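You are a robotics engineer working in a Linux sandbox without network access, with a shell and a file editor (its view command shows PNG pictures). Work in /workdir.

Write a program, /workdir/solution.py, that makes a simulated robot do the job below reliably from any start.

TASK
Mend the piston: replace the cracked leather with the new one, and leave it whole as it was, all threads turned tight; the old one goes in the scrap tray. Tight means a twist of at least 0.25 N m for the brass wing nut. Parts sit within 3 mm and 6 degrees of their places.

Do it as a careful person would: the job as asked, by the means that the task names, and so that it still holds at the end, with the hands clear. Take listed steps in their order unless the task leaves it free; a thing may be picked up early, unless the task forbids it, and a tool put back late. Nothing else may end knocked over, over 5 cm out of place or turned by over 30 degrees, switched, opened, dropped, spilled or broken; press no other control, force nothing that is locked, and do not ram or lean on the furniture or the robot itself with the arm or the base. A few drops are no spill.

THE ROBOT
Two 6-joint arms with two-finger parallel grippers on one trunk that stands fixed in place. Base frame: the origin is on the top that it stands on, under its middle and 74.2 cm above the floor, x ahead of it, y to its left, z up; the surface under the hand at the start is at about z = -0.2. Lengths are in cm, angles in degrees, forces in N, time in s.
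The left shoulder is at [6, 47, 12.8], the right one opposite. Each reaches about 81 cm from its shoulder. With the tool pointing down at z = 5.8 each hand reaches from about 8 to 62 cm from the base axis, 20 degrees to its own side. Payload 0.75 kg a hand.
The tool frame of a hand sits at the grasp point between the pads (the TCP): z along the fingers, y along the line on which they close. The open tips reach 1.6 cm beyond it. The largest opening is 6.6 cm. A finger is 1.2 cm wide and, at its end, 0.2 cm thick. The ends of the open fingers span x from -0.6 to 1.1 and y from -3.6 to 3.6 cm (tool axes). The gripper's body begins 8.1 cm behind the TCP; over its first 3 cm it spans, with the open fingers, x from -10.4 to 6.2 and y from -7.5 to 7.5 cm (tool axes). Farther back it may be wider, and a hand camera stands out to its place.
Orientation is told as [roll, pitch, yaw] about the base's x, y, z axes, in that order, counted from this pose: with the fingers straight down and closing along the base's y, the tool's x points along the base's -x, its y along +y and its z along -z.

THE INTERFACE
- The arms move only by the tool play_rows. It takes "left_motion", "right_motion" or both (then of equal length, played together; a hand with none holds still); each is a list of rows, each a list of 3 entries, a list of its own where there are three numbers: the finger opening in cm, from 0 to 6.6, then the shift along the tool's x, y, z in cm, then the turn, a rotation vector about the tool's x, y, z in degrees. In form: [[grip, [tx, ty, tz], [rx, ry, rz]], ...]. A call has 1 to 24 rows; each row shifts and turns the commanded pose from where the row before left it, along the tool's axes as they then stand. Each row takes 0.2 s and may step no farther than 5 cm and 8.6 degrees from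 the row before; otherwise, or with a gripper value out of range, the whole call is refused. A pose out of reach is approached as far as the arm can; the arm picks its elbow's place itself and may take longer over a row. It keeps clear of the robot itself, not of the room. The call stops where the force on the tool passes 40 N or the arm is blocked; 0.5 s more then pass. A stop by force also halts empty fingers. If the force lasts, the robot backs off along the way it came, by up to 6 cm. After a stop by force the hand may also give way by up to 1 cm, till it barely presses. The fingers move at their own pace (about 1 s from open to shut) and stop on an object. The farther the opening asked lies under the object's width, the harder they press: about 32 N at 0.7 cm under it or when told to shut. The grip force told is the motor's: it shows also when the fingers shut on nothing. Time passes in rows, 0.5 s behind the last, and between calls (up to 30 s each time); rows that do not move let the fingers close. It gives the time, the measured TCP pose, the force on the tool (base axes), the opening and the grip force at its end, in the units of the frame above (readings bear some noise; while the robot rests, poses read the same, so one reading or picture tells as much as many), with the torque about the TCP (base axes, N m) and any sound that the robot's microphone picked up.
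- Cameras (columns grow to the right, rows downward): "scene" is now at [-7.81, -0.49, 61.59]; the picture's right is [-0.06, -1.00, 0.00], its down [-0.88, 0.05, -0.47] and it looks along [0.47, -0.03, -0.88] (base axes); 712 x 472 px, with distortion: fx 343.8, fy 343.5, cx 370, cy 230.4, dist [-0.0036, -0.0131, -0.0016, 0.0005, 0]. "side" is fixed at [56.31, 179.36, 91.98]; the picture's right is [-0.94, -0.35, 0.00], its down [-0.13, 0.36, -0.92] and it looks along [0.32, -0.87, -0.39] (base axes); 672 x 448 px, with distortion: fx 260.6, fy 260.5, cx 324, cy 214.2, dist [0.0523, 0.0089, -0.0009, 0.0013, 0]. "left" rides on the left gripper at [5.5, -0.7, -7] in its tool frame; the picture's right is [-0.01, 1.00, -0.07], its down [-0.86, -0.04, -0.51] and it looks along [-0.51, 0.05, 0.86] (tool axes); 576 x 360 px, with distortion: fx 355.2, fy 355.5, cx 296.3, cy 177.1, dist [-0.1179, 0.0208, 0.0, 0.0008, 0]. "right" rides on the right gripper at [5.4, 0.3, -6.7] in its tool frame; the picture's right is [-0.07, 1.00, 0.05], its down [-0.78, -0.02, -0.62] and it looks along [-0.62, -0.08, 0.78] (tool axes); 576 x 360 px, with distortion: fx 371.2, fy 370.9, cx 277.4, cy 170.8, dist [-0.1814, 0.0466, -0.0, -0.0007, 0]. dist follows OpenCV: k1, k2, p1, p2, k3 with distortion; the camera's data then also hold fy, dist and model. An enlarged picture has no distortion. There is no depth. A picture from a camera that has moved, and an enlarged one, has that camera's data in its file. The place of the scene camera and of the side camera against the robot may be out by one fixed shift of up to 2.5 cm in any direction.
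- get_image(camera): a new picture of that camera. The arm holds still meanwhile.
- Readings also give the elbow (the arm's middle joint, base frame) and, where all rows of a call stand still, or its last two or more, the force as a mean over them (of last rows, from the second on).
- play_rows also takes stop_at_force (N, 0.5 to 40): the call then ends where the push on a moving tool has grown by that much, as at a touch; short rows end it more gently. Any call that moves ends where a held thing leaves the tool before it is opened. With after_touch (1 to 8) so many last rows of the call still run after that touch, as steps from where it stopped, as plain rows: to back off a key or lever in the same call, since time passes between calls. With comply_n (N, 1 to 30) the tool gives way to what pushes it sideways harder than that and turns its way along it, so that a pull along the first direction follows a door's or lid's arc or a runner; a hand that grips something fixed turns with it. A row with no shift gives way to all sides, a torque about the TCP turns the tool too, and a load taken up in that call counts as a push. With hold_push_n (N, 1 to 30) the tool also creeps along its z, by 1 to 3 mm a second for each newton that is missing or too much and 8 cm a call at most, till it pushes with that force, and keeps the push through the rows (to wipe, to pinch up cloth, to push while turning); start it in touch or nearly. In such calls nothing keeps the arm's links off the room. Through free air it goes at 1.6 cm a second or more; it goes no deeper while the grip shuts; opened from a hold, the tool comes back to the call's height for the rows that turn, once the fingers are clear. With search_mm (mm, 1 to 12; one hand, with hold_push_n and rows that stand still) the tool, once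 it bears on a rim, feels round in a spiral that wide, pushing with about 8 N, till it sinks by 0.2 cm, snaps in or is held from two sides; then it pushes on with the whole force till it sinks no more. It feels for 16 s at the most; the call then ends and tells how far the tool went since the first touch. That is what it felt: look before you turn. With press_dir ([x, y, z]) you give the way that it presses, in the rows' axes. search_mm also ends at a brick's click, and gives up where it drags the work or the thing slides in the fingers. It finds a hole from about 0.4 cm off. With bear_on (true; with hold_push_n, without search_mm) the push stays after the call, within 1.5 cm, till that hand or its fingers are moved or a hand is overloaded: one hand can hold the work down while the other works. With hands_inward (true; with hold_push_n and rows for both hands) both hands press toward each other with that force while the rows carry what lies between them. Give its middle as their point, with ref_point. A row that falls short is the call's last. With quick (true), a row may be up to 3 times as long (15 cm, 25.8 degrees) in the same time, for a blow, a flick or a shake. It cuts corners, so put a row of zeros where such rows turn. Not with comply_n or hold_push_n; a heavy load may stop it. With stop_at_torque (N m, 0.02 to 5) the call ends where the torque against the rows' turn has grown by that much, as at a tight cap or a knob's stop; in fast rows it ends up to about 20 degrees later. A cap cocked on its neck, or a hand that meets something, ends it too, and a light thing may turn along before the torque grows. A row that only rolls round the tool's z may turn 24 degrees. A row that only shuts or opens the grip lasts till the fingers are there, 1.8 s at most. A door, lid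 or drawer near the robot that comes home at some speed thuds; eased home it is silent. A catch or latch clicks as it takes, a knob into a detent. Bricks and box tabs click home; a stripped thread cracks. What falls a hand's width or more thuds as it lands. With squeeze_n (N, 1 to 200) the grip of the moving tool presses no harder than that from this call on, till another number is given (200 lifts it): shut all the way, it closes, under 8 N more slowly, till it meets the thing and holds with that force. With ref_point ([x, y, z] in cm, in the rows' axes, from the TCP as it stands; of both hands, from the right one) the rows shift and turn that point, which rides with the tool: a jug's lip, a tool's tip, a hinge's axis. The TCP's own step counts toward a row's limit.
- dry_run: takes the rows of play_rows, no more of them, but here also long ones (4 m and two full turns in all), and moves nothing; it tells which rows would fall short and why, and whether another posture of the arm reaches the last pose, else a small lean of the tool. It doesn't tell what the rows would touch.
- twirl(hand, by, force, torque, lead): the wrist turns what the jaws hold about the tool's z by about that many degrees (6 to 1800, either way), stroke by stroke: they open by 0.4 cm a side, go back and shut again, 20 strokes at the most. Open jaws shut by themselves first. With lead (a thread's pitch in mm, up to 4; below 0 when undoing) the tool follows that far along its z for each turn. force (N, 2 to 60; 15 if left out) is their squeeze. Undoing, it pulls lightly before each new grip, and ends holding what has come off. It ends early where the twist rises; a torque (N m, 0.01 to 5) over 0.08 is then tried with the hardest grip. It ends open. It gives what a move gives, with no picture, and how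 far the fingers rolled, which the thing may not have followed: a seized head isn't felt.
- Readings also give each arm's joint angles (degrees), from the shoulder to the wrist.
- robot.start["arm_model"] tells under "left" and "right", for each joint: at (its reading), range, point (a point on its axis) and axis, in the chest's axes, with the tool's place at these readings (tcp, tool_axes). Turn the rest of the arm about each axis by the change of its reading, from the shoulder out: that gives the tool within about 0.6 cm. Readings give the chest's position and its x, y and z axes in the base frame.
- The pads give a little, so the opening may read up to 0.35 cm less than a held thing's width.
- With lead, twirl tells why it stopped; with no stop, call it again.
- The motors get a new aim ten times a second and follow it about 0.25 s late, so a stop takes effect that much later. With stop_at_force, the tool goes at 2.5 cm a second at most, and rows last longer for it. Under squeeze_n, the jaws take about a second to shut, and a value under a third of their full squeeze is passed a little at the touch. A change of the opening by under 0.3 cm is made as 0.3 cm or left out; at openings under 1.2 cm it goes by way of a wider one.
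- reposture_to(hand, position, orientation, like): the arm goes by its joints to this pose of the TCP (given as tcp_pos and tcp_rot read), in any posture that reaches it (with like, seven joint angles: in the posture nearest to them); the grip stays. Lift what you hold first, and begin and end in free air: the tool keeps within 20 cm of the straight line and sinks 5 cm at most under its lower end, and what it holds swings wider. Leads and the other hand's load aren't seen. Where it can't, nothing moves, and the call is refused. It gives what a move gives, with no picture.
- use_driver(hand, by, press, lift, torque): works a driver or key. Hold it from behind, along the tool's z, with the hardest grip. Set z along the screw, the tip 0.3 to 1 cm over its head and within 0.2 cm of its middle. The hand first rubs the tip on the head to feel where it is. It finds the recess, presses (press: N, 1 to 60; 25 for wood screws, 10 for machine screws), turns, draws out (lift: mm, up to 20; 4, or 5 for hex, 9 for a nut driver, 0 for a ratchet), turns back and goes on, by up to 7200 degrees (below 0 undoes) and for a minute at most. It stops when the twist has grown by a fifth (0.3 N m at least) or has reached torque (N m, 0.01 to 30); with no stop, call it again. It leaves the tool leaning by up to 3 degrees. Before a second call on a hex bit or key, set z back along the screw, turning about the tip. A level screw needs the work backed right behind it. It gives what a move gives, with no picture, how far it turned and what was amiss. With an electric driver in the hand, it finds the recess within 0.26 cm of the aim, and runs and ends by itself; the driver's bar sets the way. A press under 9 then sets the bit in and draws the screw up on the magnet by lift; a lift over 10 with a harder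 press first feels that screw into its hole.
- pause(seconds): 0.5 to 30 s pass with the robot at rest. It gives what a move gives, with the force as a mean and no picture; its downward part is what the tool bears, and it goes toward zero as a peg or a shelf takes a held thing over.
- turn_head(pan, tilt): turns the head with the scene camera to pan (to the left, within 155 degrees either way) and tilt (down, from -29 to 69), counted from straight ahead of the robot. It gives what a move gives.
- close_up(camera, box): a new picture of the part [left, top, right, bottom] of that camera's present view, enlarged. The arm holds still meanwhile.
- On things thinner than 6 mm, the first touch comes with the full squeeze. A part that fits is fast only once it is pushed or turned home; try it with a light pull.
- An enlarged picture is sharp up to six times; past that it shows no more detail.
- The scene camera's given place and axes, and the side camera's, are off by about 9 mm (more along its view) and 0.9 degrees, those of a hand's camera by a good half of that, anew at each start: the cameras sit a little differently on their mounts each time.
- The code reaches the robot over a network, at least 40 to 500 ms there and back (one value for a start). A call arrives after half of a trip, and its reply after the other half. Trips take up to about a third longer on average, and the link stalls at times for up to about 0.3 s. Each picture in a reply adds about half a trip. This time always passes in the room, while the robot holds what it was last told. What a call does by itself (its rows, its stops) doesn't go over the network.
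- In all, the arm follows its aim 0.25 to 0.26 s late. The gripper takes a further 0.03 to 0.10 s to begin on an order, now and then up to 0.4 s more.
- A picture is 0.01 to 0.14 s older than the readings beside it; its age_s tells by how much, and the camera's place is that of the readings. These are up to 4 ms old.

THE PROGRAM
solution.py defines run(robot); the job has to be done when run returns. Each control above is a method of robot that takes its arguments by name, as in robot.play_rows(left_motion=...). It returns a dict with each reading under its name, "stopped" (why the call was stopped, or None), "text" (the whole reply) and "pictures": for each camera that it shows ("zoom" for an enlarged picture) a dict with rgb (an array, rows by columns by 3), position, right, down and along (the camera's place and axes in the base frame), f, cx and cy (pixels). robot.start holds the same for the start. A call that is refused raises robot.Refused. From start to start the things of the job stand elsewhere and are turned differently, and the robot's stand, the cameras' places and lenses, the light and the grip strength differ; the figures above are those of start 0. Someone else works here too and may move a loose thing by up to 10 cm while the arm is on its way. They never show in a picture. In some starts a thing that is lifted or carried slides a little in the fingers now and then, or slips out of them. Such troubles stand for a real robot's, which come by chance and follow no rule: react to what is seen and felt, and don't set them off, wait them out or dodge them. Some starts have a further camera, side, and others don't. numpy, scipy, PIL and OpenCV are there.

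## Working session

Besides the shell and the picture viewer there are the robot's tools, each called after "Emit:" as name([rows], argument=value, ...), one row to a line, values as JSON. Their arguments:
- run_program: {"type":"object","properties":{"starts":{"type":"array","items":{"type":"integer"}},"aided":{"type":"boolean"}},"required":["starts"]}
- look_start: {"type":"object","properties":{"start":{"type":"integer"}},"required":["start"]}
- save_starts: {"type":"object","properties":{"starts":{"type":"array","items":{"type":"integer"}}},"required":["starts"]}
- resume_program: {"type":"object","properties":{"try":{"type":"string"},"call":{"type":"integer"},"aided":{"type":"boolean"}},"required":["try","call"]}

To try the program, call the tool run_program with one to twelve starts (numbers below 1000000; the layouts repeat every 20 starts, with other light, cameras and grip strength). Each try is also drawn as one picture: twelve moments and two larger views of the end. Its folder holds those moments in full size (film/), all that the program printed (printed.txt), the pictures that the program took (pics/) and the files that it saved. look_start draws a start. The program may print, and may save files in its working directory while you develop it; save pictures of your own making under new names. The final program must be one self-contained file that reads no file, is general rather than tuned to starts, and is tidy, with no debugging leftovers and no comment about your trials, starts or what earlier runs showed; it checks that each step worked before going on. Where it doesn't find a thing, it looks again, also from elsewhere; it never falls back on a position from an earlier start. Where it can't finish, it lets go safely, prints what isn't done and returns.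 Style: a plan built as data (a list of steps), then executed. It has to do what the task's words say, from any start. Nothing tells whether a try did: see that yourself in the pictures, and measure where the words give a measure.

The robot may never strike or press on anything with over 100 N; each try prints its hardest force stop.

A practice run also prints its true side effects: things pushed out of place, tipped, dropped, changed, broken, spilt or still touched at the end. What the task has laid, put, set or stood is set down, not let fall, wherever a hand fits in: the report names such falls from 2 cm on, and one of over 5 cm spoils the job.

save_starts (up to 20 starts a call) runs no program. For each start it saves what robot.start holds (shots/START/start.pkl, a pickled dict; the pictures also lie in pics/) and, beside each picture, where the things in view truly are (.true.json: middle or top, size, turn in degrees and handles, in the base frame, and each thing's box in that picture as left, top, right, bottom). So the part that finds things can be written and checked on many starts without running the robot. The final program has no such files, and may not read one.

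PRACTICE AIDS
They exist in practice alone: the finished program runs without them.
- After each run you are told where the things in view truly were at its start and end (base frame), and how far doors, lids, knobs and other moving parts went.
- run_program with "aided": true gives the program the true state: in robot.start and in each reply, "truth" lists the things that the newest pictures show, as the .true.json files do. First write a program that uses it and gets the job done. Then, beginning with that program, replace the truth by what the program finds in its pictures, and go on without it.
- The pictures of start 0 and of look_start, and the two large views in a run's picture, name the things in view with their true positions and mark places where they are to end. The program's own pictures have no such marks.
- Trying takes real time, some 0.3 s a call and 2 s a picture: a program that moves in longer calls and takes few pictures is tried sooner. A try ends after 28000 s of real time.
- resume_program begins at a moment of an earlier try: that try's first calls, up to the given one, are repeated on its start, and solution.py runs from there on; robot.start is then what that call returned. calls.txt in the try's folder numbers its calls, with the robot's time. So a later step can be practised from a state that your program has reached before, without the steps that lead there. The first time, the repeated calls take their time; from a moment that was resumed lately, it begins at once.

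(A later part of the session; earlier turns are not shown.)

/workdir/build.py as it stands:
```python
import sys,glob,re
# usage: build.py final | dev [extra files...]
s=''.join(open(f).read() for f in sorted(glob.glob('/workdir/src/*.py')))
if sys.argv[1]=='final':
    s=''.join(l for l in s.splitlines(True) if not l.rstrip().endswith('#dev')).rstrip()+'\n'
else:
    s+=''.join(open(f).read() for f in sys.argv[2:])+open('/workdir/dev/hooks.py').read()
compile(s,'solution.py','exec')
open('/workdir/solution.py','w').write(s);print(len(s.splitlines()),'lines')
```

```bash
cd /workdir && cat src/h_nut.py src/i_job.py
```

```text
# ---------------------------------------------------------------- the wing nut

THREAD_PITCH = 0.15
FLAT = 22.5   # the hub has flats that lie at this angle to the wings
TIGHT = 0.43  # N m as read at the wrist: the 0.25 asked for, the joint's friction and a margin


class NutTurner:
    """Turns the wing nut by its hub, half a turn at a stroke. Angles count anticlockwise from above."""

    def __init__(self, robot, bench, hands, eyes):
        self.robot, self.bench, self.hands, self.eyes = robot, bench, hands, eyes
        self.rod = None

    def azimuth(self, way):
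        """The hand's azimuth at the start of a stroke that way: on flats of the hub, behind the wings."""
        nut = self.bench.piston @ self.bench.nut
        start = bearing(nut[:3, 3] - self.hands.arm.shoulder) - 60 * way
        return start + wrap(bearing(nut[:3, 0]) + FLAT * way - start, 180)

    def at_hub(self, azimuth):
        axes = swing(UP, self.rod[:3, 2]) @ tool_axes(azimuth)
        return tips_at(apply(self.rod @ self.bench.nut, NUT.grip.height * UP) + 0.2 * axes[:, 0], axes)

    def approach(self, way):
        hands = self.hands
        hands.use(hands.nearest_first(self.bench.piston[:3, 3])[0])
        self.rod = self.bench.piston
        hands.travel(shifted(self.at_hub(self.azimuth(way)), UP))

    def measure(self):
        view = self.hands.arm.look()
        self.rod = self.eyes.see_rod(view)
        if self.eyes.see_on_rod(view, self.rod, NUT) < FOUND:
            self.bench.stack.remove(NUT)
            raise Trouble("the wing nut is not seen on the rod")

    def grip(self, way):
        arm = self.hands.arm
        self.measure()
        goal = self.at_hub(self.azimuth(way))
        if norm(twist_between(arm.tool, goal) / [0.4, 0.4, 0.4, 3, 3, 3]) > 1:
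            arm.follow(arm.sweep(arm.joints, arm.joints_for(goal)))
        arm.settle(goal, across=0.17, upright=0.17)
        self.hands.close_on(NUT, NUT.grip, self.rod @ self.bench.nut)

    def turn(self, angle, step, push=0.0, **options):
        """Turns the gripped nut; tells whether it went all the way."""
        arm, stopped = self.hands.arm, False
        start, spin = inverse(self.rod) @ arm.tool, arm.joints[5]
        path = [arm.joints_for(self.rod @ shifted(screwed(share * angle), -push * UP) @ start)
                for share in eased(abs(angle) / step)]
        try:
            arm.follow(path, free=False, quick=step > 8, **options)
        except Halted:
            stopped = True
        self.bench.nut = self.bench.nut @ screwed(spin - arm.joints[5])
        self.hands.state("turned", self.rod)  #dev
        return not stopped

    def stroke(self, way, step, **options):
        return self.turn(self.hands.arm.joints[5] + 90 * way, step, **options)

    def swing_back(self, way):
        arm = self.hands.arm
        self.hands.release()
        end = self.azimuth(way)
        angle = arm.joints[5] - arm.joints_for(self.at_hub(end))[5]
        arm.follow([arm.joints_for(self.at_hub(end - (1 - share) * angle)) for share in eased(9)], quick=True)

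    def lift_off(self):
        """Pulls lightly, and lifts the nut clear if it comes; tells whether it did."""
        hands, start = self.hands, self.hands.arm.tool
        if not hands.gripping(0.17) or hands.arm.feel_to(shifted(start, 0.4 * UP), 0.3) > 0.26:
            hands.state("held", self.rod)  #dev
            return False
        hands.state("comes", self.rod)  #dev
        return hands.arm.feel_to(shifted(start, (2.4 - self.bench.nut_gap) * UP), 0.3) < 0.5 and hands.gripping()

    def unscrew(self):
        """Ends with the nut in the hand, over the rod."""
        self.approach(1)
        for _ in range(26):
            self.grip(1)
            if self.bench.nut_gap < 0.2:
                self.stroke(1, 8)
            else:
                self.stroke(1, 20, stop_at_torque=0.25)
            if self.bench.nut_gap > 0.7 and self.lift_off():
                return self.bench.stack.remove(NUT)
            self.swing_back(1)
        raise Trouble("the wing nut does not come off")

    def catch_thread(self, rod):
        """With the held nut resting on the rod's tip: gives it its first half turn under a light push."""
        self.rod = rod
        self.bench.nut = on_axis(inverse(rod) @ self.hands.arm.tool @ self.hands.hold)
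        self.bench.stack.append(NUT)
        if self.hands.lean < 4:
            self.stroke(-1, 8, push=0.25, stop_at_torque=0.15)
        self.hands.release()
        self.hands.arm.rise(1)

    def torque_up(self):
        """Turns on in small steps while it reads the torque; tells whether the nut became tight."""
        arm = self.hands.arm
        start, spin, nut = inverse(self.rod) @ arm.tool, arm.joints[5], self.bench.nut
        for angle in np.arange(3.0, 46, 2.5):
            arm.follow([arm.joints_for(self.rod @ screwed(-angle) @ start)], free=False)
            at_once = arm.torque
            arm.note(self.robot.pause(seconds=0.5))
            self.bench.nut = nut @ screwed(spin - arm.joints[5])
            trace("tight", angle, arm.joints[5], at_once, arm.torque, arm.width, (truth_of(NUT.name) or {}).get("yaw"))  #dev
            if (at_once + arm.torque) / 2 >= TIGHT:
                return True
            if angle > 18 and arm.torque < 0.15:
                break
        return False

    def screw_down(self):
        self.approach(-1)
        for count in range(26):
            self.grip(-1)
            gap = self.bench.nut_gap
            if 0.25 < gap < 0.7:
                ran = self.stroke(-1, 20, stop_at_torque=0.2)
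            else:
                ran = self.stroke(-1, 8, push=0.1 * (gap > 0.5), stop_at_torque=0.12)
            if not ran and gap < 0.3 and self.torque_up():
                self.hands.release()
                return self.measure()
            if gap > 0.6 and (count > 10 or not ran and self.hands.arm.torque > 0.2):
                self.hands.release()
                self.unscrew()
                break
            self.swing_back(-1)
        raise Trouble("the wing nut does not run down its thread")


def screwed(angle):
    return pose(THREAD_PITCH * angle / 360 * UP, rot_z(angle))


# ---------------------------------------------------------------- the job

# Where, one after another, a part is tried on the rod's tip.
ASIDE = np.vstack([np.zeros((2, 3)), 0.12 * heading([0.0, 180, 90, 270]), 0.2 * heading([45.0, 225, 135, 315])])


class Job:
    """The steps of the repair. Each begins from wherever its part is, so it can be tried again."""

    def __init__(self, robot):
        self.robot = robot
        self.bench = Bench()
        self.hands = Hands(robot, self.bench)
        self.eyes = Eyes(robot, self.bench, self.hands)
        self.turner = NutTurner(robot, self.bench, self.hands, self.eyes)

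    # Taking.

    def take(self, part, *stations):
        """Takes the part, with a grasp that also serves at the stations."""
        if part is NUT and part in self.bench.stack:
            self.turner.unscrew()
        elif part in self.bench.stack:
            self.take_off_rod(part, *stations)
        elif part in self.bench.lying:
            self.pick_up(part, *stations)
        elif part is not self.hands.held:
            raise Trouble(f"the {part.name} is nowhere in sight")

    def take_off_rod(self, part, *stations):
        bench, hands = self.bench, self.hands
        low, high = bench.over_rod(part)
        axes = hands.choose_grasp(part, (low, high), *stations)
        hands.travel(tips_at(high, axes))
        rod = self.eyes.see_rod(hands.arm.look())
        hands.reach_for(part, part.grip, rod @ bench.level(part.seat), axes)
        bench.stack.remove(part)
        short = hands.arm.feel_to(shifted(hands.arm.tool, norm(high - low) * rod[:3, 2]), 0.5, 25)
        hands.state("lifted", rod)  #dev
        hands.check_grip()
        if short > 0.8:
            raise Trouble(f"the {part.name} sticks on the rod")

    def pick_up(self, part, *stations):
        bench, hands = self.bench, self.hands
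        for _ in range(8):
            place = bench.lying[part]
            if place[2, 2] < 0.8:
                self.tip_over(part)
                continue
            low, high = bench.over_place(part, place[:3, 3])
            flats = bearing(place[:3, 0]) + np.array([-FLAT, FLAT, 180 - FLAT, 180 + FLAT])
            axes = hands.choose_grasp(part, (low, high), *stations, azimuths=flats if part is NUT else None)
            hands.travel(tips_at(high, axes))
            if self.eyes.see_lying(part):
                self.lift(part, part.grip, axes)
                return bench.any_face.discard(part)
        raise Trouble(f"the {part.name} does not come to lie upright")

    def lift(self, part, section, axes, deeper=0.0):
        hands = self.hands
        hands.reach_for(part, section, self.bench.lying[part], axes, deeper)
        del self.bench.lying[part]
        hands.arm.rise(4)
        hands.check_grip()

    def tip_over(self, part):
        """Tips a part that lies on another face toward upright, and lets it settle on a free spot."""
        bench, hands = self.bench, self.hands
        place = bench.lying[part]
        middle, facing = apply(place, part.widest.height * bench.size * UP), np.array([bearing(place[:3, 2])])
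        upside_down = place[2, 2] < -0.8
        # The hand's lean before and after, and its azimuths; without room to lean, it only shifts the part.
        ways = [(-42, 64, None), (0, 0, None)] if upside_down else [(0, 60, facing), (0, -50, facing + 180)]
        for (before, after, azimuths), arm in product(ways, hands.nearest_first(middle)):
            cost, azimuth = hands.best_azimuth(arm, before, part, middle, middle + 4 * UP, azimuths)
            if cost < 50:
                break
        else:
            raise Trouble(f"no hand can get at the {part.name}")
        trace("  tip", arm.name, before, after, azimuth - bearing(middle - arm.shoulder), cost)  #dev
        hands.use(arm)
        arm.opening, axes = OPEN, tool_axes(azimuth, before)
        hands.travel(tips_at(middle - 4.5 * axes[:, 2], axes))
        if self.eyes.see_lying(part):
            self.lift(part, part.widest, axes, 0 if upside_down else 1.05 * bench.size)
            spot = self.free_spot(part, after)
            _, azimuth = hands.best_azimuth(arm, after, part, *bench.over_place(part, spot))
            goal = tips_at(spot, tool_axes(azimuth, after))
            goal = shifted(goal, (bench.table - apply(goal, hands.outside())[:, 2].min()) * UP)
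            hands.travel(shifted(goal, 3 * UP))
            self.lower(part, goal)
            hands.park()
            self.eyes.find(part)

    # Putting.

    def free_spot(self, part, lean):
        """A bare place on the table, with room round it, for the held part."""
        bench, hands = self.bench, self.hands
        obstacles, choices = bench.obstacles(), []
        for point in lattice(np.arange(5.0, 45, 1.5), np.arange(-33.0, 34, 1.5), [bench.table]):
            away = norm((point - hands.arm.shoulder)[:2]) - 20 * np.sin(np.radians(lean))
            if 21 < away < 46 and norm(point - bench.tray_floor) > 8:
                room = clearance(point[None] + 0.5 * UP, obstacles) - part.radius
                from_rod = norm(point - bench.foot)
                crowding = max(6 - room, 0) ** 2 + 0.3 * max(14 - min(from_rod, norm(point)), 0) ** 2
                choices.append((crowding + 0.1 * from_rod + 0.1 * max(25 - away, 0) ** 2, point))
        best = (np.inf, None)
        for cost, point in sorted(choices, key=first):
            if cost + 2 < best[0]:
                cost += hands.best_azimuth(hands.arm, lean, part, *bench.over_place(part, point))[0]
                best = min(best, (cost, point), key=first)
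        if best[1] is None:
            raise Trouble(f"there is no free spot for the {part.name}")
        return best[1]

    def set_down(self, part, point):
        bench, hands, arm = self.bench, self.hands, self.hands.arm
        _, azimuth = hands.best_azimuth(arm, hands.lean, part, *bench.over_place(part, point))
        hands.travel(hands.carrying(pose(point + 4 * UP), azimuth))
        hands.check_grip()
        with suppress(Trouble):  # it can be set down by feel alone
            self.eyes.see_hold(arm.look())
        self.lower(part, hands.carrying(pose(point - 0.35 * UP), azimuth))
        self.eyes.see_lying(part)

    def lower(self, part, goal):
        """Lowers the tool to the goal, at which the part stands, and leaves the part there."""
        hands, arm = self.hands, self.hands.arm
        short = arm.feel_to(goal, 0.5, 12)
        hands.state(f"down {short:.2f}")  #dev
        hands.check_grip()
        if short > 1.0:
            raise Trouble(f"something is in the way of the {part.name}")
        place = arm.tool @ hands.hold
        self.bench.lying[part] = pose(place[:3, 3], rot_z(bearing(place[:3, 0])))
        hands.release(arm.width + 1.2)
        arm.rise(4)
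        arm.opening = OPEN

    def thread_on(self, part, azimuth, depths):
        """Lowers the held part by these depths onto the rod's tip; where the tip misses its
        hole, it tries again a little to the side. Gives the piston's pose."""
        bench, hands, arm = self.bench, self.hands, self.hands.arm
        hands.travel(hands.carrying(bench.piston @ bench.level(ROD_TOP + 0.8), azimuth))
        for aside in ASIDE @ rot_z(azimuth).T:
            view = arm.look()
            self.eyes.see_hold(view)
            rod = self.eyes.see_rod(view)
            on_tip = shifted(hands.carrying(rod @ bench.level(ROD_TOP), azimuth), aside)
            arm.settle(shifted(on_tip, 0.55 * UP), across=0.07, upright=0.25)
            for depth in depths:
                short = arm.feel_to(shifted(on_tip, -depth * UP), 0.2, 25)
                hands.state(f"enter {depth} {short:.2f} {((inverse(rod) @ arm.tool @ hands.hold)[:3, 3] @ rot_z(azimuth - bearing(rod[:3, 0])))[:2]}", rod)  #dev
                if short > 0.4:
                    break
            else:
                return rod
            arm.follow(arm.line(shifted(on_tip, 0.8 * UP)))
        raise Trouble(f"the {part.name} does not go onto the rod")

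    # The steps.

    def clear_view(self):
        for self.hands.arm in self.hands.arms:
            self.hands.arm.look()
            self.hands.arm.reset_aim()
            self.hands.park()

    def find_piston(self):
        self.hands.park()
        self.eyes.find_piston()
        self.eyes.calibrate()
        self.hands.park()
        self.eyes.align_head()

    def find_spare(self):
        self.eyes.review()
        if NEW_LEATHER not in self.bench.lying:
            raise Trouble("the new leather is nowhere in sight")

    def lay_aside(self, part):
        if part not in self.bench.lying:
            self.take(part)
            self.set_down(part, self.free_spot(part, self.hands.lean))

    def scrap(self, part):
        if not self.in_tray(part):
            self.take(part, self.bench.over_place(part, self.bench.tray_floor))
            self.set_down(part, self.bench.tray_floor)
            if not self.in_tray(part):
                raise Trouble(f"the {part.name} is not in the tray")

    def in_tray(self, part):
        if part in self.bench.lying:
            self.hands.park()
            self.eyes.find_tray(self.eyes.overview())
            self.eyes.find(part)
        return part in self.bench.lying and self.bench.in_tray(self.bench.lying[part][:3, 3])

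    def mount(self, part):
        bench, hands = self.bench, self.hands
        if part in bench.stack:
            return
        self.take(part, bench.over_rod(part))
        as_it_was = bearing(bench.piston[:3, 0]) + bearing(hands.hold[1]) - 90
        _, azimuth = hands.best_azimuth(hands.arm, hands.lean, part, *bench.over_rod(part),
                                        as_it_was + np.arange(0, 360, part.period) if part.period else None)
        rod = self.thread_on(part, azimuth, (0.6, 1.2))
        seated, clear = (hands.carrying(rod @ bench.level(height), azimuth) for height in (part.seat - 0.3, ROD_TOP + 1))
        short = hands.arm.feel_to(seated, 0.5)
        hands.state(f"seated {short:.2f}", rod)  #dev
        if short > 0.8:
            raise Trouble(f"the {part.name} sticks on the rod")
        hands.release()
        hands.arm.follow(hands.arm.line(clear))
        view = hands.arm.look()
        bench.stack.append(part)
        if self.eyes.see_on_rod(view, self.eyes.see_rod(view), part) < SEEN:
            bench.stack.remove(part)
            raise Trouble(f"the {part.name} is not seen on its seat")

    def fasten(self, nut):
        if nut not in self.bench.stack:
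            self.take(nut, self.bench.over_rod(nut))
            azimuth = bearing(self.bench.piston[:3, 3] - self.hands.arm.shoulder) + 90 * (self.hands.lean < 4)
            self.turner.catch_thread(self.thread_on(nut, azimuth, [0.6]))
        self.turner.screw_down()

    def withdraw(self):
        self.hands.park()

    # When a step fails.

    def back_off(self):
        """Brings the hand up into free air, with its part if that is loose and still well held."""
        bench, hands, arm = self.bench, self.hands, self.hands.arm
        part, tips = hands.held, apply(arm.tool, PAD)
        at_rod = norm((tips - bench.piston[:3, 3])[:2]) < 5
        if part is None or part in bench.stack or not hands.gripping():
            hands.release(max(arm.width + 1.2, arm.opening))
            bench.any_face.add(part)
            if part and not at_rod:
                bench.lying[part] = pose([*tips[:2], bench.table])
        top = bench.over_rod(FOLLOWER)[1][2] if at_rod else bench.table + 4
        if tips[2] < top - 0.3:
            arm.feel_to(shifted(arm.tool, (top - tips[2]) * UP), 0.5, 25)
        if hands.held is None:
            arm.grip(OPEN)

    def attempt(self, step):
        """Does the step, taking stock and trying again where it fails; tells whether it is done."""
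        for count in range(ATTEMPTS):
            try:
                if count and "tray" in self.bench.standing:
                    self.back_off()
                    self.eyes.review()
                if count > 1 and self.hands.held:  # for a fresh grip
                    self.lay_aside(self.hands.held)
                step.action(self, *step.parts)
                return True
            except (Trouble, self.robot.Refused) as trouble:
                trace("TROUBLE", trouble)  #dev
                print(f"{step.title}: {trouble}")
        return False

    def give_up(self):
        """Lets go safely and withdraws, as far as that is possible."""
        with suppress(Trouble, self.robot.Refused):
            if self.hands.held:
                self.back_off()
            if self.hands.held:
                self.lay_aside(self.hands.held)
        with suppress(Trouble, self.robot.Refused):
            self.hands.park()


@dataclass(frozen=True)
class Step:
    title: str
    action: object
    parts: tuple = ()


ATTEMPTS = 5
PLAN = [
    Step("clear the view", Job.clear_view),
    Step("find and measure the piston", Job.find_piston),
    Step("find the tray and the new leather", Job.find_spare),
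    *(Step(f"take off the {part.name}", Job.lay_aside, (part,)) for part in (NUT, SPACER, GUARD, VALVE, FOLLOWER)),
    Step("put the cracked leather in the tray", Job.scrap, (OLD_LEATHER,)),
    *(Step(f"put on the {part.name}", Job.mount, (part,)) for part in (NEW_LEATHER, FOLLOWER, VALVE, GUARD, SPACER)),
    Step("screw the wing nut on tight", Job.fasten, (NUT,)),
    Step("check that the cracked leather is still in the tray", Job.scrap, (OLD_LEATHER,)),
    Step("take the hands away", Job.withdraw),
]


def run(robot):
    job = Job(robot)
    for index, step in enumerate(PLAN):
        if step_hook(job, step.action, step.parts): continue  #dev
        if not job.attempt(step):
            job.give_up()
            print("Not done: " + "; ".join(left.title for left in PLAN[index:]))
            return
    print("The piston is mended.")
```

```bash
cd /workdir; cat dev/hooks.py dev/x_flip.py dev/x_drop.py; cat tmp/ed.py tmp/sum.sh tmp/o.sh; ls tmp runs | head -150
```

```text
# ======================= dev hooks
import pickle, sys, time, traceback, os
np.set_printoptions(precision=2, suppress=True, linewidth=220)
_OUT = None; _LOG = []; _N = [0]; _DIR = '.'
def trace(*a):
    print(f"[{len(_LOG)-1}]", *[round(float(x), 3) if isinstance(x, (float, np.floating)) else x for x in a], file=_OUT or sys.stdout, flush=True)
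def snap(view, bodies, screens=(), label=''):
    k = 2
    im = cv2.resize(view.rgb, None, fx=k, fy=k, interpolation=cv2.INTER_CUBIC)
    im = cv2.LUT(im, (255 * (np.arange(256) / 255.) ** 0.7).astype(np.uint8))
    if bodies:
        _, o, px, n = view.outline(bodies, screens)
        for p, i in zip(px, o): cv2.circle(im, tuple(np.round(((p + .5) * k - .5) * 16).astype(int)), 14, [(255, 0, 255), (0, 255, 255), (0, 0, 255)][i % 3], -1, cv2.LINE_AA, 4)
    _N[0] += 1
    cv2.putText(im, f"{len(_LOG)-1} {label if isinstance(label, str) else round(float(label), 2)}", (8, 36), 0, 1.3, (255, 255, 0), 3)
    cv2.imwrite(f"{_DIR}/s{len(_LOG)-1:04d}_{_N[0]:03d}.jpg", im[..., ::-1], [1, 85])
class Recorder:
    def __init__(s, robot):
        s.r = robot; s.start = robot.start; s.Refused = robot.Refused; _LOG.append(('start', {}, robot.start))
    def __getattr__(s, n):
        def call(**k):
            try: r = getattr(s.r, n)(**k)
            except s.Refused as e:
                _LOG.append((n, k, {'refused': str(e)})); trace('REFUSED', n, e); raise
            _LOG.append((n, k, r))
            if r.get('stopped'): trace('STOPPED', n, r['stopped'])
            odd = {q: r[q] for q in r if not q.startswith(('left_', 'right_', 'chest', 'head', 'taken', 'left joints', 'right joints', 'stopped')) and 'times;' not in q and q not in ('stopped', 'text', 'clock', 'pictures', 'truth')}
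            if odd: trace('NOTE', n, odd)
            return r
        return call
def truth_of(name):
    for n, k, r in _LOG[::-1]:
        for o in r.get('truth') or []:
            if o['name'] == name and 'centre' in o: return o
def last(key):
    for n, k, r in _LOG[::-1]:
        if key in r: return r[key]
import io, base64
_K = [0]
def _named():
    return {n: o for n, o in globals().items() if isinstance(o, Part) or n in ('Section', 'HEAD_POST', 'ARM_BASE', 'Arm', 'Bench', 'Hands', 'Prism', 'Lathe', 'NutTurner', 'View', 'Job', 'Eyes')}
def step_hook(job, action, parts):
    _K[0] += 1; N = {**_named(), 'robot': job.robot, 'job': job}; back = {id(o): n for n, o in N.items()}
    R = globals().get('_RESUME')
    if R and _K[0] < R[0]: return True
    if R and _K[0] == R[0]:
        class U(pickle.Unpickler):
            def persistent_load(s, n): return N.get(n)
        job.__dict__.update(U(io.BytesIO(base64.b64decode(R[1]))).load())
    class P(pickle.Pickler):
        def persistent_id(s, o): return 'none' if isinstance(o, np.ndarray) and o.size > 1e5 else back.get(id(o))
    trace("STEP", _K[0], getattr(action, '__name__', action), *[p.name for p in parts], last("clock"))
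    P(open(f'{_DIR}/state_{_K[0]}.pkl', 'wb')).dump(job.__dict__)
_run = run
def run(robot):
    global _OUT
    _OUT = open(_DIR + '/out.txt', 'w'); t = time.process_time()
    try: _run(Recorder(robot))
    except SystemExit: pass
    except Exception: trace(traceback.format_exc()); print(traceback.format_exc()[-250:])
    finally:
        trace('END calls', len(_LOG), 'pics', sum(len(r.get('pictures', ())) for n, k, r in _LOG), 'clock', last('clock'), 'cpu', time.process_time() - t)
        if _DIR == '.': pickle.dump(_LOG, open('log.pkl', 'wb'))

def _x(self, part):
    bench,hands=self.bench,self.hands
    for a in hands.arms: a.note(self.robot.pause(seconds=0.5)); a.reset_aim()
    bench.any_face=set(PARTS)-{OLD_LEATHER}
    for p,xy in _WHERE.items():
        bench.lying[[q for q in PARTS if q.name==p][0]]=pose([xy[0]+2,xy[1]-2,bench.table])
    self.eyes.review()
    self.scrap(OLD_LEATHER)
PLAN[8]=Step("x",_x,(VALVE,))
_WHERE={}
_WHERE={'new leather': [3.3, 22.1], 'brass follower': [18.1, 24.7], 'red rubber valve': [25.6, 8.5], 'steel valve guard': [32.4, 14.9], 'white spacer': [21.1, 18.0], 'brass wing nut': [27.3, 17.2]}

def _x(self, part):
    bench,hands=self.bench,self.hands
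    rng=np.random.default_rng(int(last('clock')))
    alive=[NUT,SPACER,GUARD,VALVE,FOLLOWER,NEW_LEATHER]
    for rep in range(7):
        for part in list(alive):
            try:
                self.pick_up(part)
                arm=hands.arm
                spot=self.free_spot(part)
                az=bearing(spot-arm.shoulder); d=heading(rng.uniform(0,360)); h=rng.uniform(12,18)
                a=hands.carrying(pose(spot+h*UP-8*d),az); b=shifted(a,4*d); c=shifted(a,12*d)
                hands.travel(a)
                rows=[r for j in arm.line(c,2.5) for r in arm.rows_to(arm.command(j,np.zeros(6)))]
                for r in rows[2:]: r[0]=min(arm.width+1.0,6.6)
                arm.opening=rows[-1][0]; hands.held=None
                with suppress(Halted): arm.play(rows)
                hands.park(); self.eyes.overview()
                o=truth_of(part.name)
                trace("DROP",part.name,h,o['tilt'],np.array(o['centre'])-spot)
                bench.lying[part]=pose([*o['centre'][:2],bench.table],rot_z(o['yaw']))
                if o['tilt']>8 and not (part is SPACER and o['tilt']>172): alive.remove(part)
            except Trouble as t:
                trace("TROUBLE",part.name,t)
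                with suppress(Trouble):
                    self.back_off()
                    if hands.held: self.lay_aside(hands.held)
    raise SystemExit
PLAN[8]=Step("x",_x,(VALVE,))
def sub(f,*pairs):
    import glob
    f=glob.glob('/workdir/src/'+f+'*')[0] if '/' not in f else f
    s=open(f).read()
    for a,b in pairs:
        assert s.count(a)==1,(f,a,s.count(a))
        s=s.replace(a,b)
    open(f,'w').write(s)
def between(f,a,b,new):
    import glob
    f=glob.glob('/workdir/src/'+f+'*')[0] if '/' not in f else f
    s=open(f).read();i=s.index(a);j=s.index(b,i) if b else len(s)
    open(f,'w').write(s[:i]+new+s[j:])
#!/bin/bash
# sum.sh RUNPREFIX : one block per start
for d in $(ls -dv /workdir/runs/$1_start*); do echo "== $(basename $d) $(tail -1 $d/out.txt | cut -d' ' -f3-) settles>7: $(grep -cE 'settle (8|9|10|11) ' $d/out.txt) enters: $(grep -c 'enter 0.6' $d/out.txt) tight: $(grep ' tight ' $d/out.txt | tail -1 | cut -d' ' -f3,5,6)"
grep -E 'TROUBLE|off path|REFUSED|Error|NOTE|blocked|passed' $d/out.txt | sed 's/; the commanded.*//' | cut -c1-140 | head -${2:-10}; done
#!/bin/bash
# o.sh RUN from to [grep-args]
f=$(ls -d /workdir/runs/*$1 2>/dev/null | tail -1)/out.txt; [ "$1" = r ] && f=/workdir/tmp/replay/out.txt
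a=$2; b=$3; shift 3
awk -v a=$a -v b=$b '{if(match($0,/^\[[0-9]+\]/)) n=substr($0,2,RLENGTH-2)+0; if(n>=a&&n<=b)print}' $f | sed "s/'name': '[a-z ]*', //; s/'size.*'yaw'//; s/  */ /g; s/\[ /[/g; s/'foot_top_z'//" | grep "${@:-.}" | cut -c1-170
runs:
002_start0
003_start0
003_start3
003_start9
004_start9
006_start13
007_start13
008_start13
009_start0
009_start1
009_start13
009_start9
010_start13
011_start13
012_start0
012_start13
012_start2
012_start4
013_start2
014_start2
015_start0
015_start1
016_start10
016_start11
016_start2
016_start3
016_start4
016_start5
016_start6
016_start7
016_start8
016_start9
017_start5
018_start5
019_start12
019_start13
019_start14
019_start15
019_start16
019_start17
019_start18
019_start19
020_start13
021_start21
021_start23
021_start25
021_start26
021_start28
021_start30
021_start31
021_start33
021_start34
021_start36
021_start39
021_start41
022_start23
023_start23

tmp:
a.jpg
b.jpg
calib.py
collect.py
dry.py
ed.py
fing.pkl
fing.py
g0.py
geo.pkl
geo.py
geo2.py
items.pkl
kin.pkl
kin.py
kin2.py
kin3.py
kin4.py
kin5.py
layouts.pkl
lib.py
mont.py
moves.py
nut.py
o.sh
refit.py
replay
replay.py
resume.py
servo.py
servo2.py
show.py
slides.py
slips.py
src_v1
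src_v2
src_v3
src_v4
sum.sh
sup.py
t.py
t2.py
t3.py
t4.py
t5.py
t6.py
t7.py
t8.py
tips.py
tr.py
valve.sh
yaws.py
```

```bash
cd /workdir && cp -r src tmp/src_v5wip && sed 's#/workdir/src/#/workdir/tmp/src_v4/#' build.py > tmp/build_v4.py && python tmp/build_v4.py final && grep -n "trace\|snap\|truth\|last(" solution.py | head
```

```text
1660 lines
```

Emit:
run_program(starts=[42,43,44,45,47,49,50,52,55,57,58,60])

```text
start 42: the program ran to its end; ended at 668 s after 345 calls; force stops 0; side effects: none; picture: runs/024_start42/film.png
truly, at the start (base frame, cm): new leather middle [23.1, 16.7, 0.1], turned 23.0 degrees; brass follower middle [28.2, 5.5, 7.9], turned -95.0 degrees; red rubber valve middle [28.2, 5.5, 9.6], turned -95.0 degrees; steel valve guard middle [28.2, 5.5, 10.9], turned -95.0 degrees; white spacer middle [28.2, 5.5, 12.0], turned -95.0 degrees; brass wing nut middle [28.2, 5.5, 13.7], turned -95.0 degrees; cracked leather middle [28.2, 5.5, 7.1], turned -95.0 degrees; scrap tray top [27.2, -14.9, -0.2], turned -99.0 degrees; scrap tray middle [27.2, -14.9, 0.8], turned -99.0 degrees; piston leaflet middle [48.1, 12.9, 11.8], turned -97.0 degrees
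truly, at the end (base frame, cm): new leather middle [28.2, 5.4, 7.1], turned 7.0 degrees; brass follower middle [28.2, 5.4, 7.9], turned -95.0 degrees; red rubber valve middle [28.2, 5.4, 9.6], turned -97.0 degrees; steel valve guard middle [28.2, 5.4, 10.9], turned -99.0 degrees; white spacer middle [28.3, 5.5, 12.0], turned -97.0 degrees; brass wing nut middle [28.2, 5.5, 13.7], turned 39.0 degrees; cracked leather middle [26.8, -13.9, 0.5], turned -150.0 degrees; scrap tray top [27.2, -14.9, -0.2], turned -99.0 degrees; scrap tray middle [27.2, -14.9, 0.8], turned -99.0 degrees; piston leaflet middle [48.1, 12.9, 11.8], turned -97.0 degrees
The piston is mended.

start 43: the program ran to its end; ended at 506 s after 230 calls; force stops 0; side effects: none; picture: runs/024_start43/film.png
truly, at the start (base frame, cm): new leather middle [9.0, -9.3, 0.7], turned -129.0 degrees; brass follower middle [20.5, 0.6, 8.8], turned -92.0 degrees; red rubber valve middle [20.5, 0.6, 10.6], turned -92.0 degrees; steel valve guard middle [20.5, 0.6, 11.9], turned -92.0 degrees; white spacer middle [20.5, 0.6, 13.1], turned -92.0 degrees; brass wing nut middle [20.5, 0.6, 14.9], turned -92.0 degrees; cracked leather middle [20.5, 0.6, 8.0], turned -92.0 degrees; scrap tray top [20.8, -19.2, 0.3], turned -91.0 degrees; scrap tray middle [20.8, -19.2, 1.4], turned -91.0 degrees; piston leaflet middle [46.2, -0.8, 12.3], turned -110.0 degrees
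truly, at the end (base frame, cm): new leather middle [9.0, -9.3, 0.7], turned -129.0 degrees; brass follower middle [27.5, 23.4, 1.5], turned -63.0 degrees; red rubber valve middle [10.9, 19.0, 0.5], turned -99.0 degrees; steel valve guard middle [31.6, 12.9, 0.6], turned -72.0 degrees; white spacer middle [10.7, 10.1, 0.5], turned -101.0 degrees; brass wing nut middle [21.3, 14.5, 1.1], turned -88.0 degrees; cracked leather middle [27.5, 23.5, 0.7], turned -62.0 degrees; scrap tray top [20.8, -19.2, 0.3], turned -91.0 degrees; scrap tray middle [20.8, -19.2, 1.4], turned -91.0 degrees; piston leaflet middle [46.2, -0.8, 12.3], turned -110.0 degrees
put the cracked leather in the tray: the cracked leather is not in the fingers
put the cracked leather in the tray: the cracked leather is not in the fingers
put the cracked leather in the tray: the cracked leather is not in the fingers
put the cracked leather in the tray: the cracked leather is not in the fingers
put the cracked leather in the tray: the cracked leather is not in the fingers
Not done: put the cracked leather in the tray; put on the new leather; put on the brass follower; put on the red rubber valve; put on the steel valve guard; put on the white spacer; screw the wing nut on tight; check that the cracked leather is still in the tray; take the hands away

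start 44: the program ran to its end; ended at 675 s after 356 calls; force stops 0; side effects: none; picture: runs/024_start44/film.png
truly, at the start (base frame, cm): new leather middle [33.3, 20.5, 0.3], turned 4.0 degrees; brass follower middle [28.3, 2.9, 8.8], turned -96.0 degrees; red rubber valve middle [28.3, 2.9, 10.7], turned -96.0 degrees; steel valve guard middle [28.3, 2.9, 12.1], turned -96.0 degrees; white spacer middle [28.3, 2.9, 13.3], turned -96.0 degrees; brass wing nut middle [28.3, 2.9, 15.2], turned -96.0 degrees; cracked leather middle [28.3, 2.9, 8.0], turned -96.0 degrees; scrap tray top [26.6, -16.7, -0.1], turned -96.0 degrees; piston leaflet middle [46.4, -0.9, 11.9], turned -100.0 degrees; scrap tray middle [26.6, -16.7, 0.9], turned -96.0 degrees
truly, at the end (base frame, cm): new leather middle [28.4, 2.8, 8.0], turned -16.0 degrees; brass follower middle [28.3, 2.9, 8.8], turned -96.0 degrees; red rubber valve middle [28.3, 2.8, 10.7], turned -98.0 degrees; steel valve guard middle [28.3, 2.9, 12.1], turned -99.0 degrees; white spacer middle [28.4, 2.9, 13.4], turned -98.0 degrees; brass wing nut middle [28.3, 2.9, 15.2], turned -99.0 degrees; cracked leather middle [26.8, -16.3, 0.8], turned -107.0 degrees; scrap tray top [26.6, -16.7, -0.1], turned -96.0 degrees; scrap tray middle [26.6, -16.7, 0.9], turned -96.0 degrees; piston leaflet middle [46.4, -0.9, 11.9], turned -100.0 degrees
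The piston is mended.

start 45: the program ran to its end; ended at 807 s after 378 calls; force stops 0; side effects: none; picture: runs/024_start45/film.png
truly, at the start (base frame, cm): new leather middle [17.7, -1.2, 0.8], turned 180.0 degrees; brass follower middle [25.1, -2.0, 9.4], turned -93.0 degrees; red rubber valve middle [25.1, -2.0, 11.3], turned -93.0 degrees; steel valve guard middle [25.1, -2.0, 12.7], turned -93.0 degrees; white spacer middle [25.1, -2.0, 14.0], turned -93.0 degrees; brass wing nut middle [25.1, -2.0, 15.8], turned -93.0 degrees; cracked leather middle [25.1, -2.0, 8.6], turned -93.0 degrees; scrap tray top [26.1, -22.2, 0.4], turned -101.0 degrees; scrap tray middle [26.1, -22.2, 1.3], turned -101.0 degrees
truly, at the end (base frame, cm): new leather middle [25.2, -2.0, 8.6], turned -144.0 degrees; brass follower middle [25.2, -1.9, 9.4], turned -92.0 degrees; red rubber valve middle [25.1, -1.9, 11.3], turned -84.0 degrees; steel valve guard middle [25.1, -2.1, 12.7], turned -93.0 degrees; white spacer middle [25.1, -2.1, 14.0], turned -92.0 degrees; brass wing nut middle [25.1, -2.0, 15.8], turned 87.0 degrees; cracked leather middle [26.1, -21.7, 1.2], turned -109.0 degrees; scrap tray top [26.1, -22.2, 0.4], turned -101.0 degrees; scrap tray middle [26.1, -22.2, 1.3], turned -101.0 degrees
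The piston is mended.

start 47: the program ran to its end; ended at 474 s after 247 calls; force stops 0; side effects: none; picture: runs/024_start47/film.png
truly, at the start (base frame, cm): new leather middle [8.9, 11.0, 0.0], turned -85.0 degrees; brass follower middle [24.1, 3.1, 7.8], turned -92.0 degrees; red rubber valve middle [24.1, 3.1, 9.6], turned -92.0 degrees; steel valve guard middle [24.1, 3.1, 10.8], turned -92.0 degrees; white spacer middle [24.1, 3.1, 12.0], turned -92.0 degrees; brass wing nut middle [24.1, 3.1, 13.7], turned -92.0 degrees; cracked leather middle [24.1, 3.1, 7.1], turned -92.0 degrees; scrap tray top [23.9, -17.0, -0.4], turned -89.0 degrees; piston leaflet middle [45.5, 9.8, 11.9], turned -77.0 degrees; scrap tray middle [23.9, -17.0, 0.6], turned -89.0 degrees
truly, at the end (base frame, cm): new leather middle [8.9, 11.0, 0.0], turned -85.0 degrees; brass follower middle [13.1, 2.9, 0.7], turned -106.0 degrees; red rubber valve middle [5.6, 20.8, -0.2], turned -116.0 degrees; steel valve guard middle [22.0, 26.8, -0.1], turned -77.0 degrees; white spacer middle [14.6, 19.2, -0.3], turned -99.0 degrees; brass wing nut middle [23.6, 16.3, 0.4], turned -83.0 degrees; cracked leather middle [13.1, 2.9, 0.0], turned -106.0 degrees; scrap tray top [23.9, -17.0, -0.4], turned -89.0 degrees; scrap tray middle [23.9, -17.0, 0.6], turned -89.0 degrees; piston leaflet middle [45.5, 9.8, 11.9], turned -77.0 degrees
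put the cracked leather in the tray: the cracked leather is not in the fingers
put the cracked leather in the tray: the cracked leather is not in the fingers
put the cracked leather in the tray: the cracked leather is not in the fingers
put the cracked leather in the tray: the cracked leather is not in the fingers
put the cracked leather in the tray: the cracked leather is not in the fingers
Not done: put the cracked leather in the tray; put on the new leather; put on the brass follower; put on the red rubber valve; put on the steel valve guard; put on the white spacer; screw the wing nut on tight; check that the cracked leather is still in the tray; take the hands away

start 49: the program ran to its end; ended at 742 s after 372 calls; force stops 0; side effects: none; picture: runs/024_start49/film.png
truly, at the start (base frame, cm): new leather middle [26.2, 18.2, 0.7], turned -103.0 degrees; brass follower middle [25.3, -0.9, 8.8], turned -84.0 degrees; red rubber valve middle [25.3, -0.9, 10.6], turned -84.0 degrees; steel valve guard middle [25.3, -0.9, 11.9], turned -84.0 degrees; white spacer middle [25.3, -0.9, 13.1], turned -84.0 degrees; brass wing nut middle [25.3, -0.9, 14.9], turned -84.0 degrees; cracked leather middle [25.3, -0.9, 8.0], turned -84.0 degrees; scrap tray top [29.2, -21.0, 0.3], turned -78.0 degrees; scrap tray middle [29.2, -21.0, 1.2], turned -78.0 degrees; piston leaflet middle [53.7, 15.2, 12.8], turned -70.0 degrees
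truly, at the end (base frame, cm): new leather middle [25.4, -0.9, 8.0], turned -116.0 degrees; brass follower middle [25.3, -0.9, 8.8], turned -78.0 degrees; red rubber valve middle [25.3, -1.0, 10.6], turned -76.0 degrees; steel valve guard middle [25.3, -0.9, 11.9], turned -77.0 degrees; white spacer middle [25.3, -0.9, 13.1], turned -83.0 degrees; brass wing nut middle [25.3, -0.9, 14.9], turned 82.0 degrees; cracked leather middle [28.5, -20.7, 1.1], turned -102.0 degrees; scrap tray top [29.2, -21.0, 0.3], turned -78.0 degrees; scrap tray middle [29.2, -21.0, 1.2], turned -78.0 degrees; piston leaflet middle [53.7, 15.2, 12.8], turned -70.0 degrees
take off the steel valve guard: stopped in row 17 (right hand): the held thing left the tool; the commanded pose is now the measured one
The piston is mended.

start 50: the program ran to its end; ended at 713 s after 337 calls; force stops 0; side effects: none; picture: runs/024_start50/film.png
truly, at the start (base frame, cm): new leather middle [19.6, 4.0, 0.0], turned -173.0 degrees; brass follower middle [30.6, 6.0, 8.6], turned -94.0 degrees; red rubber valve middle [30.6, 6.0, 10.5], turned -94.0 degrees; steel valve guard middle [30.6, 6.0, 11.9], turned -94.0 degrees; white spacer middle [30.6, 6.0, 13.2], turned -94.0 degrees; brass wing nut middle [30.6, 6.0, 15.0], turned -94.0 degrees; cracked leather middle [30.6, 6.0, 7.8], turned -94.0 degrees; scrap tray top [29.4, -17.0, -0.4], turned -84.0 degrees; scrap tray middle [29.4, -17.0, 0.6], turned -84.0 degrees; piston leaflet middle [50.7, 14.9, 12.4], turned -105.0 degrees
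truly, at the end (base frame, cm): new leather middle [30.6, 6.0, 7.8], turned -161.0 degrees; brass follower middle [30.6, 6.1, 8.6], turned -94.0 degrees; red rubber valve middle [30.6, 6.0, 10.5], turned -96.0 degrees; steel valve guard middle [30.6, 6.0, 11.9], turned -96.0 degrees; white spacer middle [30.6, 6.0, 13.2], turned -95.0 degrees; brass wing nut middle [30.6, 6.0, 15.0], turned -50.0 degrees; cracked leather middle [29.5, -16.5, 0.4], turned -125.0 degrees; scrap tray top [29.4, -17.0, -0.4], turned -84.0 degrees; scrap tray middle [29.4, -17.0, 0.6], turned -84.0 degrees; piston leaflet middle [50.7, 14.9, 12.4], turned -105.0 degrees
The piston is mended.

start 52: the program ran to its end; ended at 796 s after 401 calls; force stops 0; side effects: none; picture: runs/024_start52/film.png
truly, at the start (base frame, cm): new leather middle [18.1, -12.4, -0.1], turned 129.0 degrees; brass follower middle [25.9, -1.6, 8.6], turned -83.0 degrees; red rubber valve middle [25.9, -1.6, 10.6], turned -83.0 degrees; steel valve guard middle [25.9, -1.6, 12.0], turned -83.0 degrees; white spacer middle [25.9, -1.6, 13.3], turned -83.0 degrees; brass wing nut middle [25.9, -1.6, 15.2], turned -83.0 degrees; cracked leather middle [25.9, -1.6, 7.8], turned -83.0 degrees; scrap tray top [27.4, -24.9, -0.5], turned -73.0 degrees; scrap tray middle [27.4, -24.9, 0.5], turned -73.0 degrees; piston leaflet middle [52.4, -5.0, 13.4], turned -89.0 degrees
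truly, at the end (base frame, cm): new leather middle [27.8, -24.6, 0.3], turned 97.0 degrees; brass follower middle [26.0, -1.6, 8.6], turned -84.0 degrees; red rubber valve middle [26.0, -1.6, 10.6], turned -78.0 degrees; steel valve guard middle [26.0, -1.7, 12.0], turned -78.0 degrees; white spacer middle [26.0, -1.6, 13.3], turned -80.0 degrees; brass wing nut middle [25.9, -1.6, 15.2], turned 35.0 degrees; cracked leather middle [26.0, -1.6, 7.8], turned -83.0 degrees; scrap tray top [27.4, -24.9, -0.5], turned -73.0 degrees; scrap tray middle [27.4, -24.9, 0.5], turned -73.0 degrees; piston leaflet middle [52.4, -5.0, 13.4], turned -89.0 degrees
put on the new leather: the new leather is not where it was
The piston is mended.

start 55: the program ran to its end; ended at 658 s after 351 calls; force stops 0; side effects: none; picture: runs/024_start55/film.png
truly, at the start (base frame, cm): new leather middle [11.6, 23.3, 0.3], turned -178.0 degrees; brass follower middle [29.4, 5.1, 8.1], turned -83.0 degrees; red rubber valve middle [29.4, 5.1, 9.9], turned -83.0 degrees; steel valve guard middle [29.4, 5.1, 11.1], turned -83.0 degrees; white spacer middle [29.4, 5.1, 12.3], turned -83.0 degrees; brass wing nut middle [29.4, 5.1, 14.0], turned -83.0 degrees; cracked leather middle [29.4, 5.1, 7.4], turned -83.0 degrees; scrap tray top [32.8, -16.9, 0.0], turned -85.0 degrees; scrap tray middle [32.8, -16.9, 1.1], turned -85.0 degrees; piston leaflet middle [56.0, 3.5, 13.0], turned -73.0 degrees
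truly, at the end (base frame, cm): new leather middle [29.4, 5.1, 7.4], turned -163.0 degrees; brass follower middle [29.5, 5.1, 8.1], turned -84.0 degrees; red rubber valve middle [29.4, 5.1, 9.9], turned -85.0 degrees; steel valve guard middle [29.4, 5.2, 11.1], turned -85.0 degrees; white spacer middle [29.4, 5.1, 12.3], turned -84.0 degrees; brass wing nut middle [29.4, 5.1, 14.0], turned 51.0 degrees; cracked leather middle [32.2, -16.4, 0.8], turned -115.0 degrees; scrap tray top [32.8, -16.9, 0.0], turned -85.0 degrees; scrap tray middle [32.8, -16.9, 1.1], turned -85.0 degrees
The piston is mended.

start 57: the program ran to its end; ended at 745 s after 396 calls; force stops 0; side effects: none; picture: runs/024_start57/film.png
truly, at the start (base frame, cm): new leather middle [11.1, 20.7, -0.2], turned -5.0 degrees; brass follower middle [17.7, 3.2, 8.1], turned -89.0 degrees; red rubber valve middle [17.7, 3.2, 10.0], turned -89.0 degrees; steel valve guard middle [17.7, 3.2, 11.3], turned -89.0 degrees; white spacer middle [17.7, 3.2, 12.6], turned -89.0 degrees; brass wing nut middle [17.7, 3.2, 14.4], turned -89.0 degrees; cracked leather middle [17.7, 3.2, 7.3], turned -89.0 degrees; scrap tray top [17.6, -21.0, -0.6], turned -99.0 degrees; piston leaflet middle [38.5, 5.0, 13.0], turned -95.0 degrees; scrap tray middle [17.6, -21.0, 0.4], turned -99.0 degrees
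truly, at the end (base frame, cm): new leather middle [17.7, 3.2, 7.3], turned -1.0 degrees; brass follower middle [17.7, 3.2, 8.1], turned -89.0 degrees; red rubber valve middle [17.7, 3.3, 10.0], turned -85.0 degrees; steel valve guard middle [17.7, 3.2, 11.3], turned -75.0 degrees; white spacer middle [17.7, 3.3, 12.6], turned -68.0 degrees; brass wing nut middle [17.7, 3.2, 14.4], turned -66.0 degrees; cracked leather middle [17.7, -20.8, 0.2], turned -130.0 degrees; scrap tray top [17.6, -21.0, -0.6], turned -99.0 degrees; scrap tray middle [17.6, -21.0, 0.4], turned -99.0 degrees; piston leaflet middle [38.5, 5.0, 13.0], turned -95.0 degrees
put on the steel valve guard: the steel valve guard is not where it was
The piston is mended.

start 58: the program ran to its end; ended at 654 s after 357 calls; force stops 0; side effects: none; picture: runs/024_start58/film.png
truly, at the start (base frame, cm): new leather middle [19.4, 18.1, 0.4], turned 140.0 degrees; brass follower middle [18.8, 3.4, 8.1], turned -85.0 degrees; red rubber valve middle [18.8, 3.4, 9.8], turned -85.0 degrees; steel valve guard middle [18.8, 3.4, 11.1], turned -85.0 degrees; white spacer middle [18.8, 3.4, 12.2], turned -85.0 degrees; brass wing nut middle [18.8, 3.4, 13.9], turned -85.0 degrees; cracked leather middle [18.8, 3.4, 7.4], turned -85.0 degrees; scrap tray top [21.7, -17.1, 0.1], turned -97.0 degrees; piston leaflet middle [40.1, 6.2, 12.3], turned -80.0 degrees; scrap tray middle [21.7, -17.1, 1.2], turned -97.0 degrees
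truly, at the end (base frame, cm): new leather middle [18.8, 3.4, 7.4], turned 91.0 degrees; brass follower middle [18.8, 3.5, 8.1], turned -84.0 degrees; red rubber valve middle [18.8, 3.3, 9.8], turned -74.0 degrees; steel valve guard middle [18.8, 3.5, 11.1], turned -82.0 degrees; white spacer middle [18.8, 3.4, 12.2], turned -80.0 degrees; brass wing nut middle [18.8, 3.4, 13.9], turned 79.0 degrees; cracked leather middle [21.7, -16.6, 0.8], turned -114.0 degrees; scrap tray top [21.7, -17.1, 0.1], turned -97.0 degrees; scrap tray middle [21.7, -17.1, 1.2], turned -97.0 degrees; piston leaflet middle [40.1, 6.2, 12.3], turned -80.0 degrees
put on the new leather: the new leather is not where it was
The piston is mended.

start 60: the program ran to its end; ended at 904 s after 385 calls; force stops 0; side effects: none; picture: runs/024_start60/film.png
truly, at the start (base frame, cm): new leather middle [24.7, 15.8, 0.6], turned -55.0 degrees; brass follower middle [16.9, 4.7, 8.9], turned -94.0 degrees; red rubber valve middle [16.9, 4.7, 10.7], turned -94.0 degrees; steel valve guard middle [16.9, 4.7, 12.1], turned -94.0 degrees; white spacer middle [16.9, 4.7, 13.3], turned -94.0 degrees; brass wing nut middle [16.9, 4.7, 15.1], turned -94.0 degrees; cracked leather middle [16.9, 4.7, 8.1], turned -94.0 degrees; scrap tray top [17.1, -16.3, 0.3], turned -96.0 degrees; piston leaflet middle [40.8, -3.9, 13.5], turned -89.0 degrees; scrap tray middle [17.1, -16.3, 1.3], turned -96.0 degrees
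truly, at the end (base frame, cm): new leather middle [16.9, 4.6, 8.1], turned -70.0 degrees; brass follower middle [17.0, 4.7, 8.9], turned -94.0 degrees; red rubber valve middle [16.9, 4.6, 10.7], turned -77.0 degrees; steel valve guard middle [16.9, 4.7, 12.1], turned -94.0 degrees; white spacer middle [16.9, 4.7, 13.3], turned -78.0 degrees; brass wing nut middle [16.9, 4.7, 15.1], turned 33.0 degrees; cracked leather middle [17.2, -15.6, 1.0], turned -117.0 degrees; scrap tray top [17.1, -16.3, 0.3], turned -96.0 degrees; scrap tray middle [17.1, -16.3, 1.3], turned -96.0 degrees; piston leaflet middle [40.8, -3.9, 13.5], turned -89.0 degrees
put on the red rubber valve: the red rubber valve is not where it was
The piston is mended.
```

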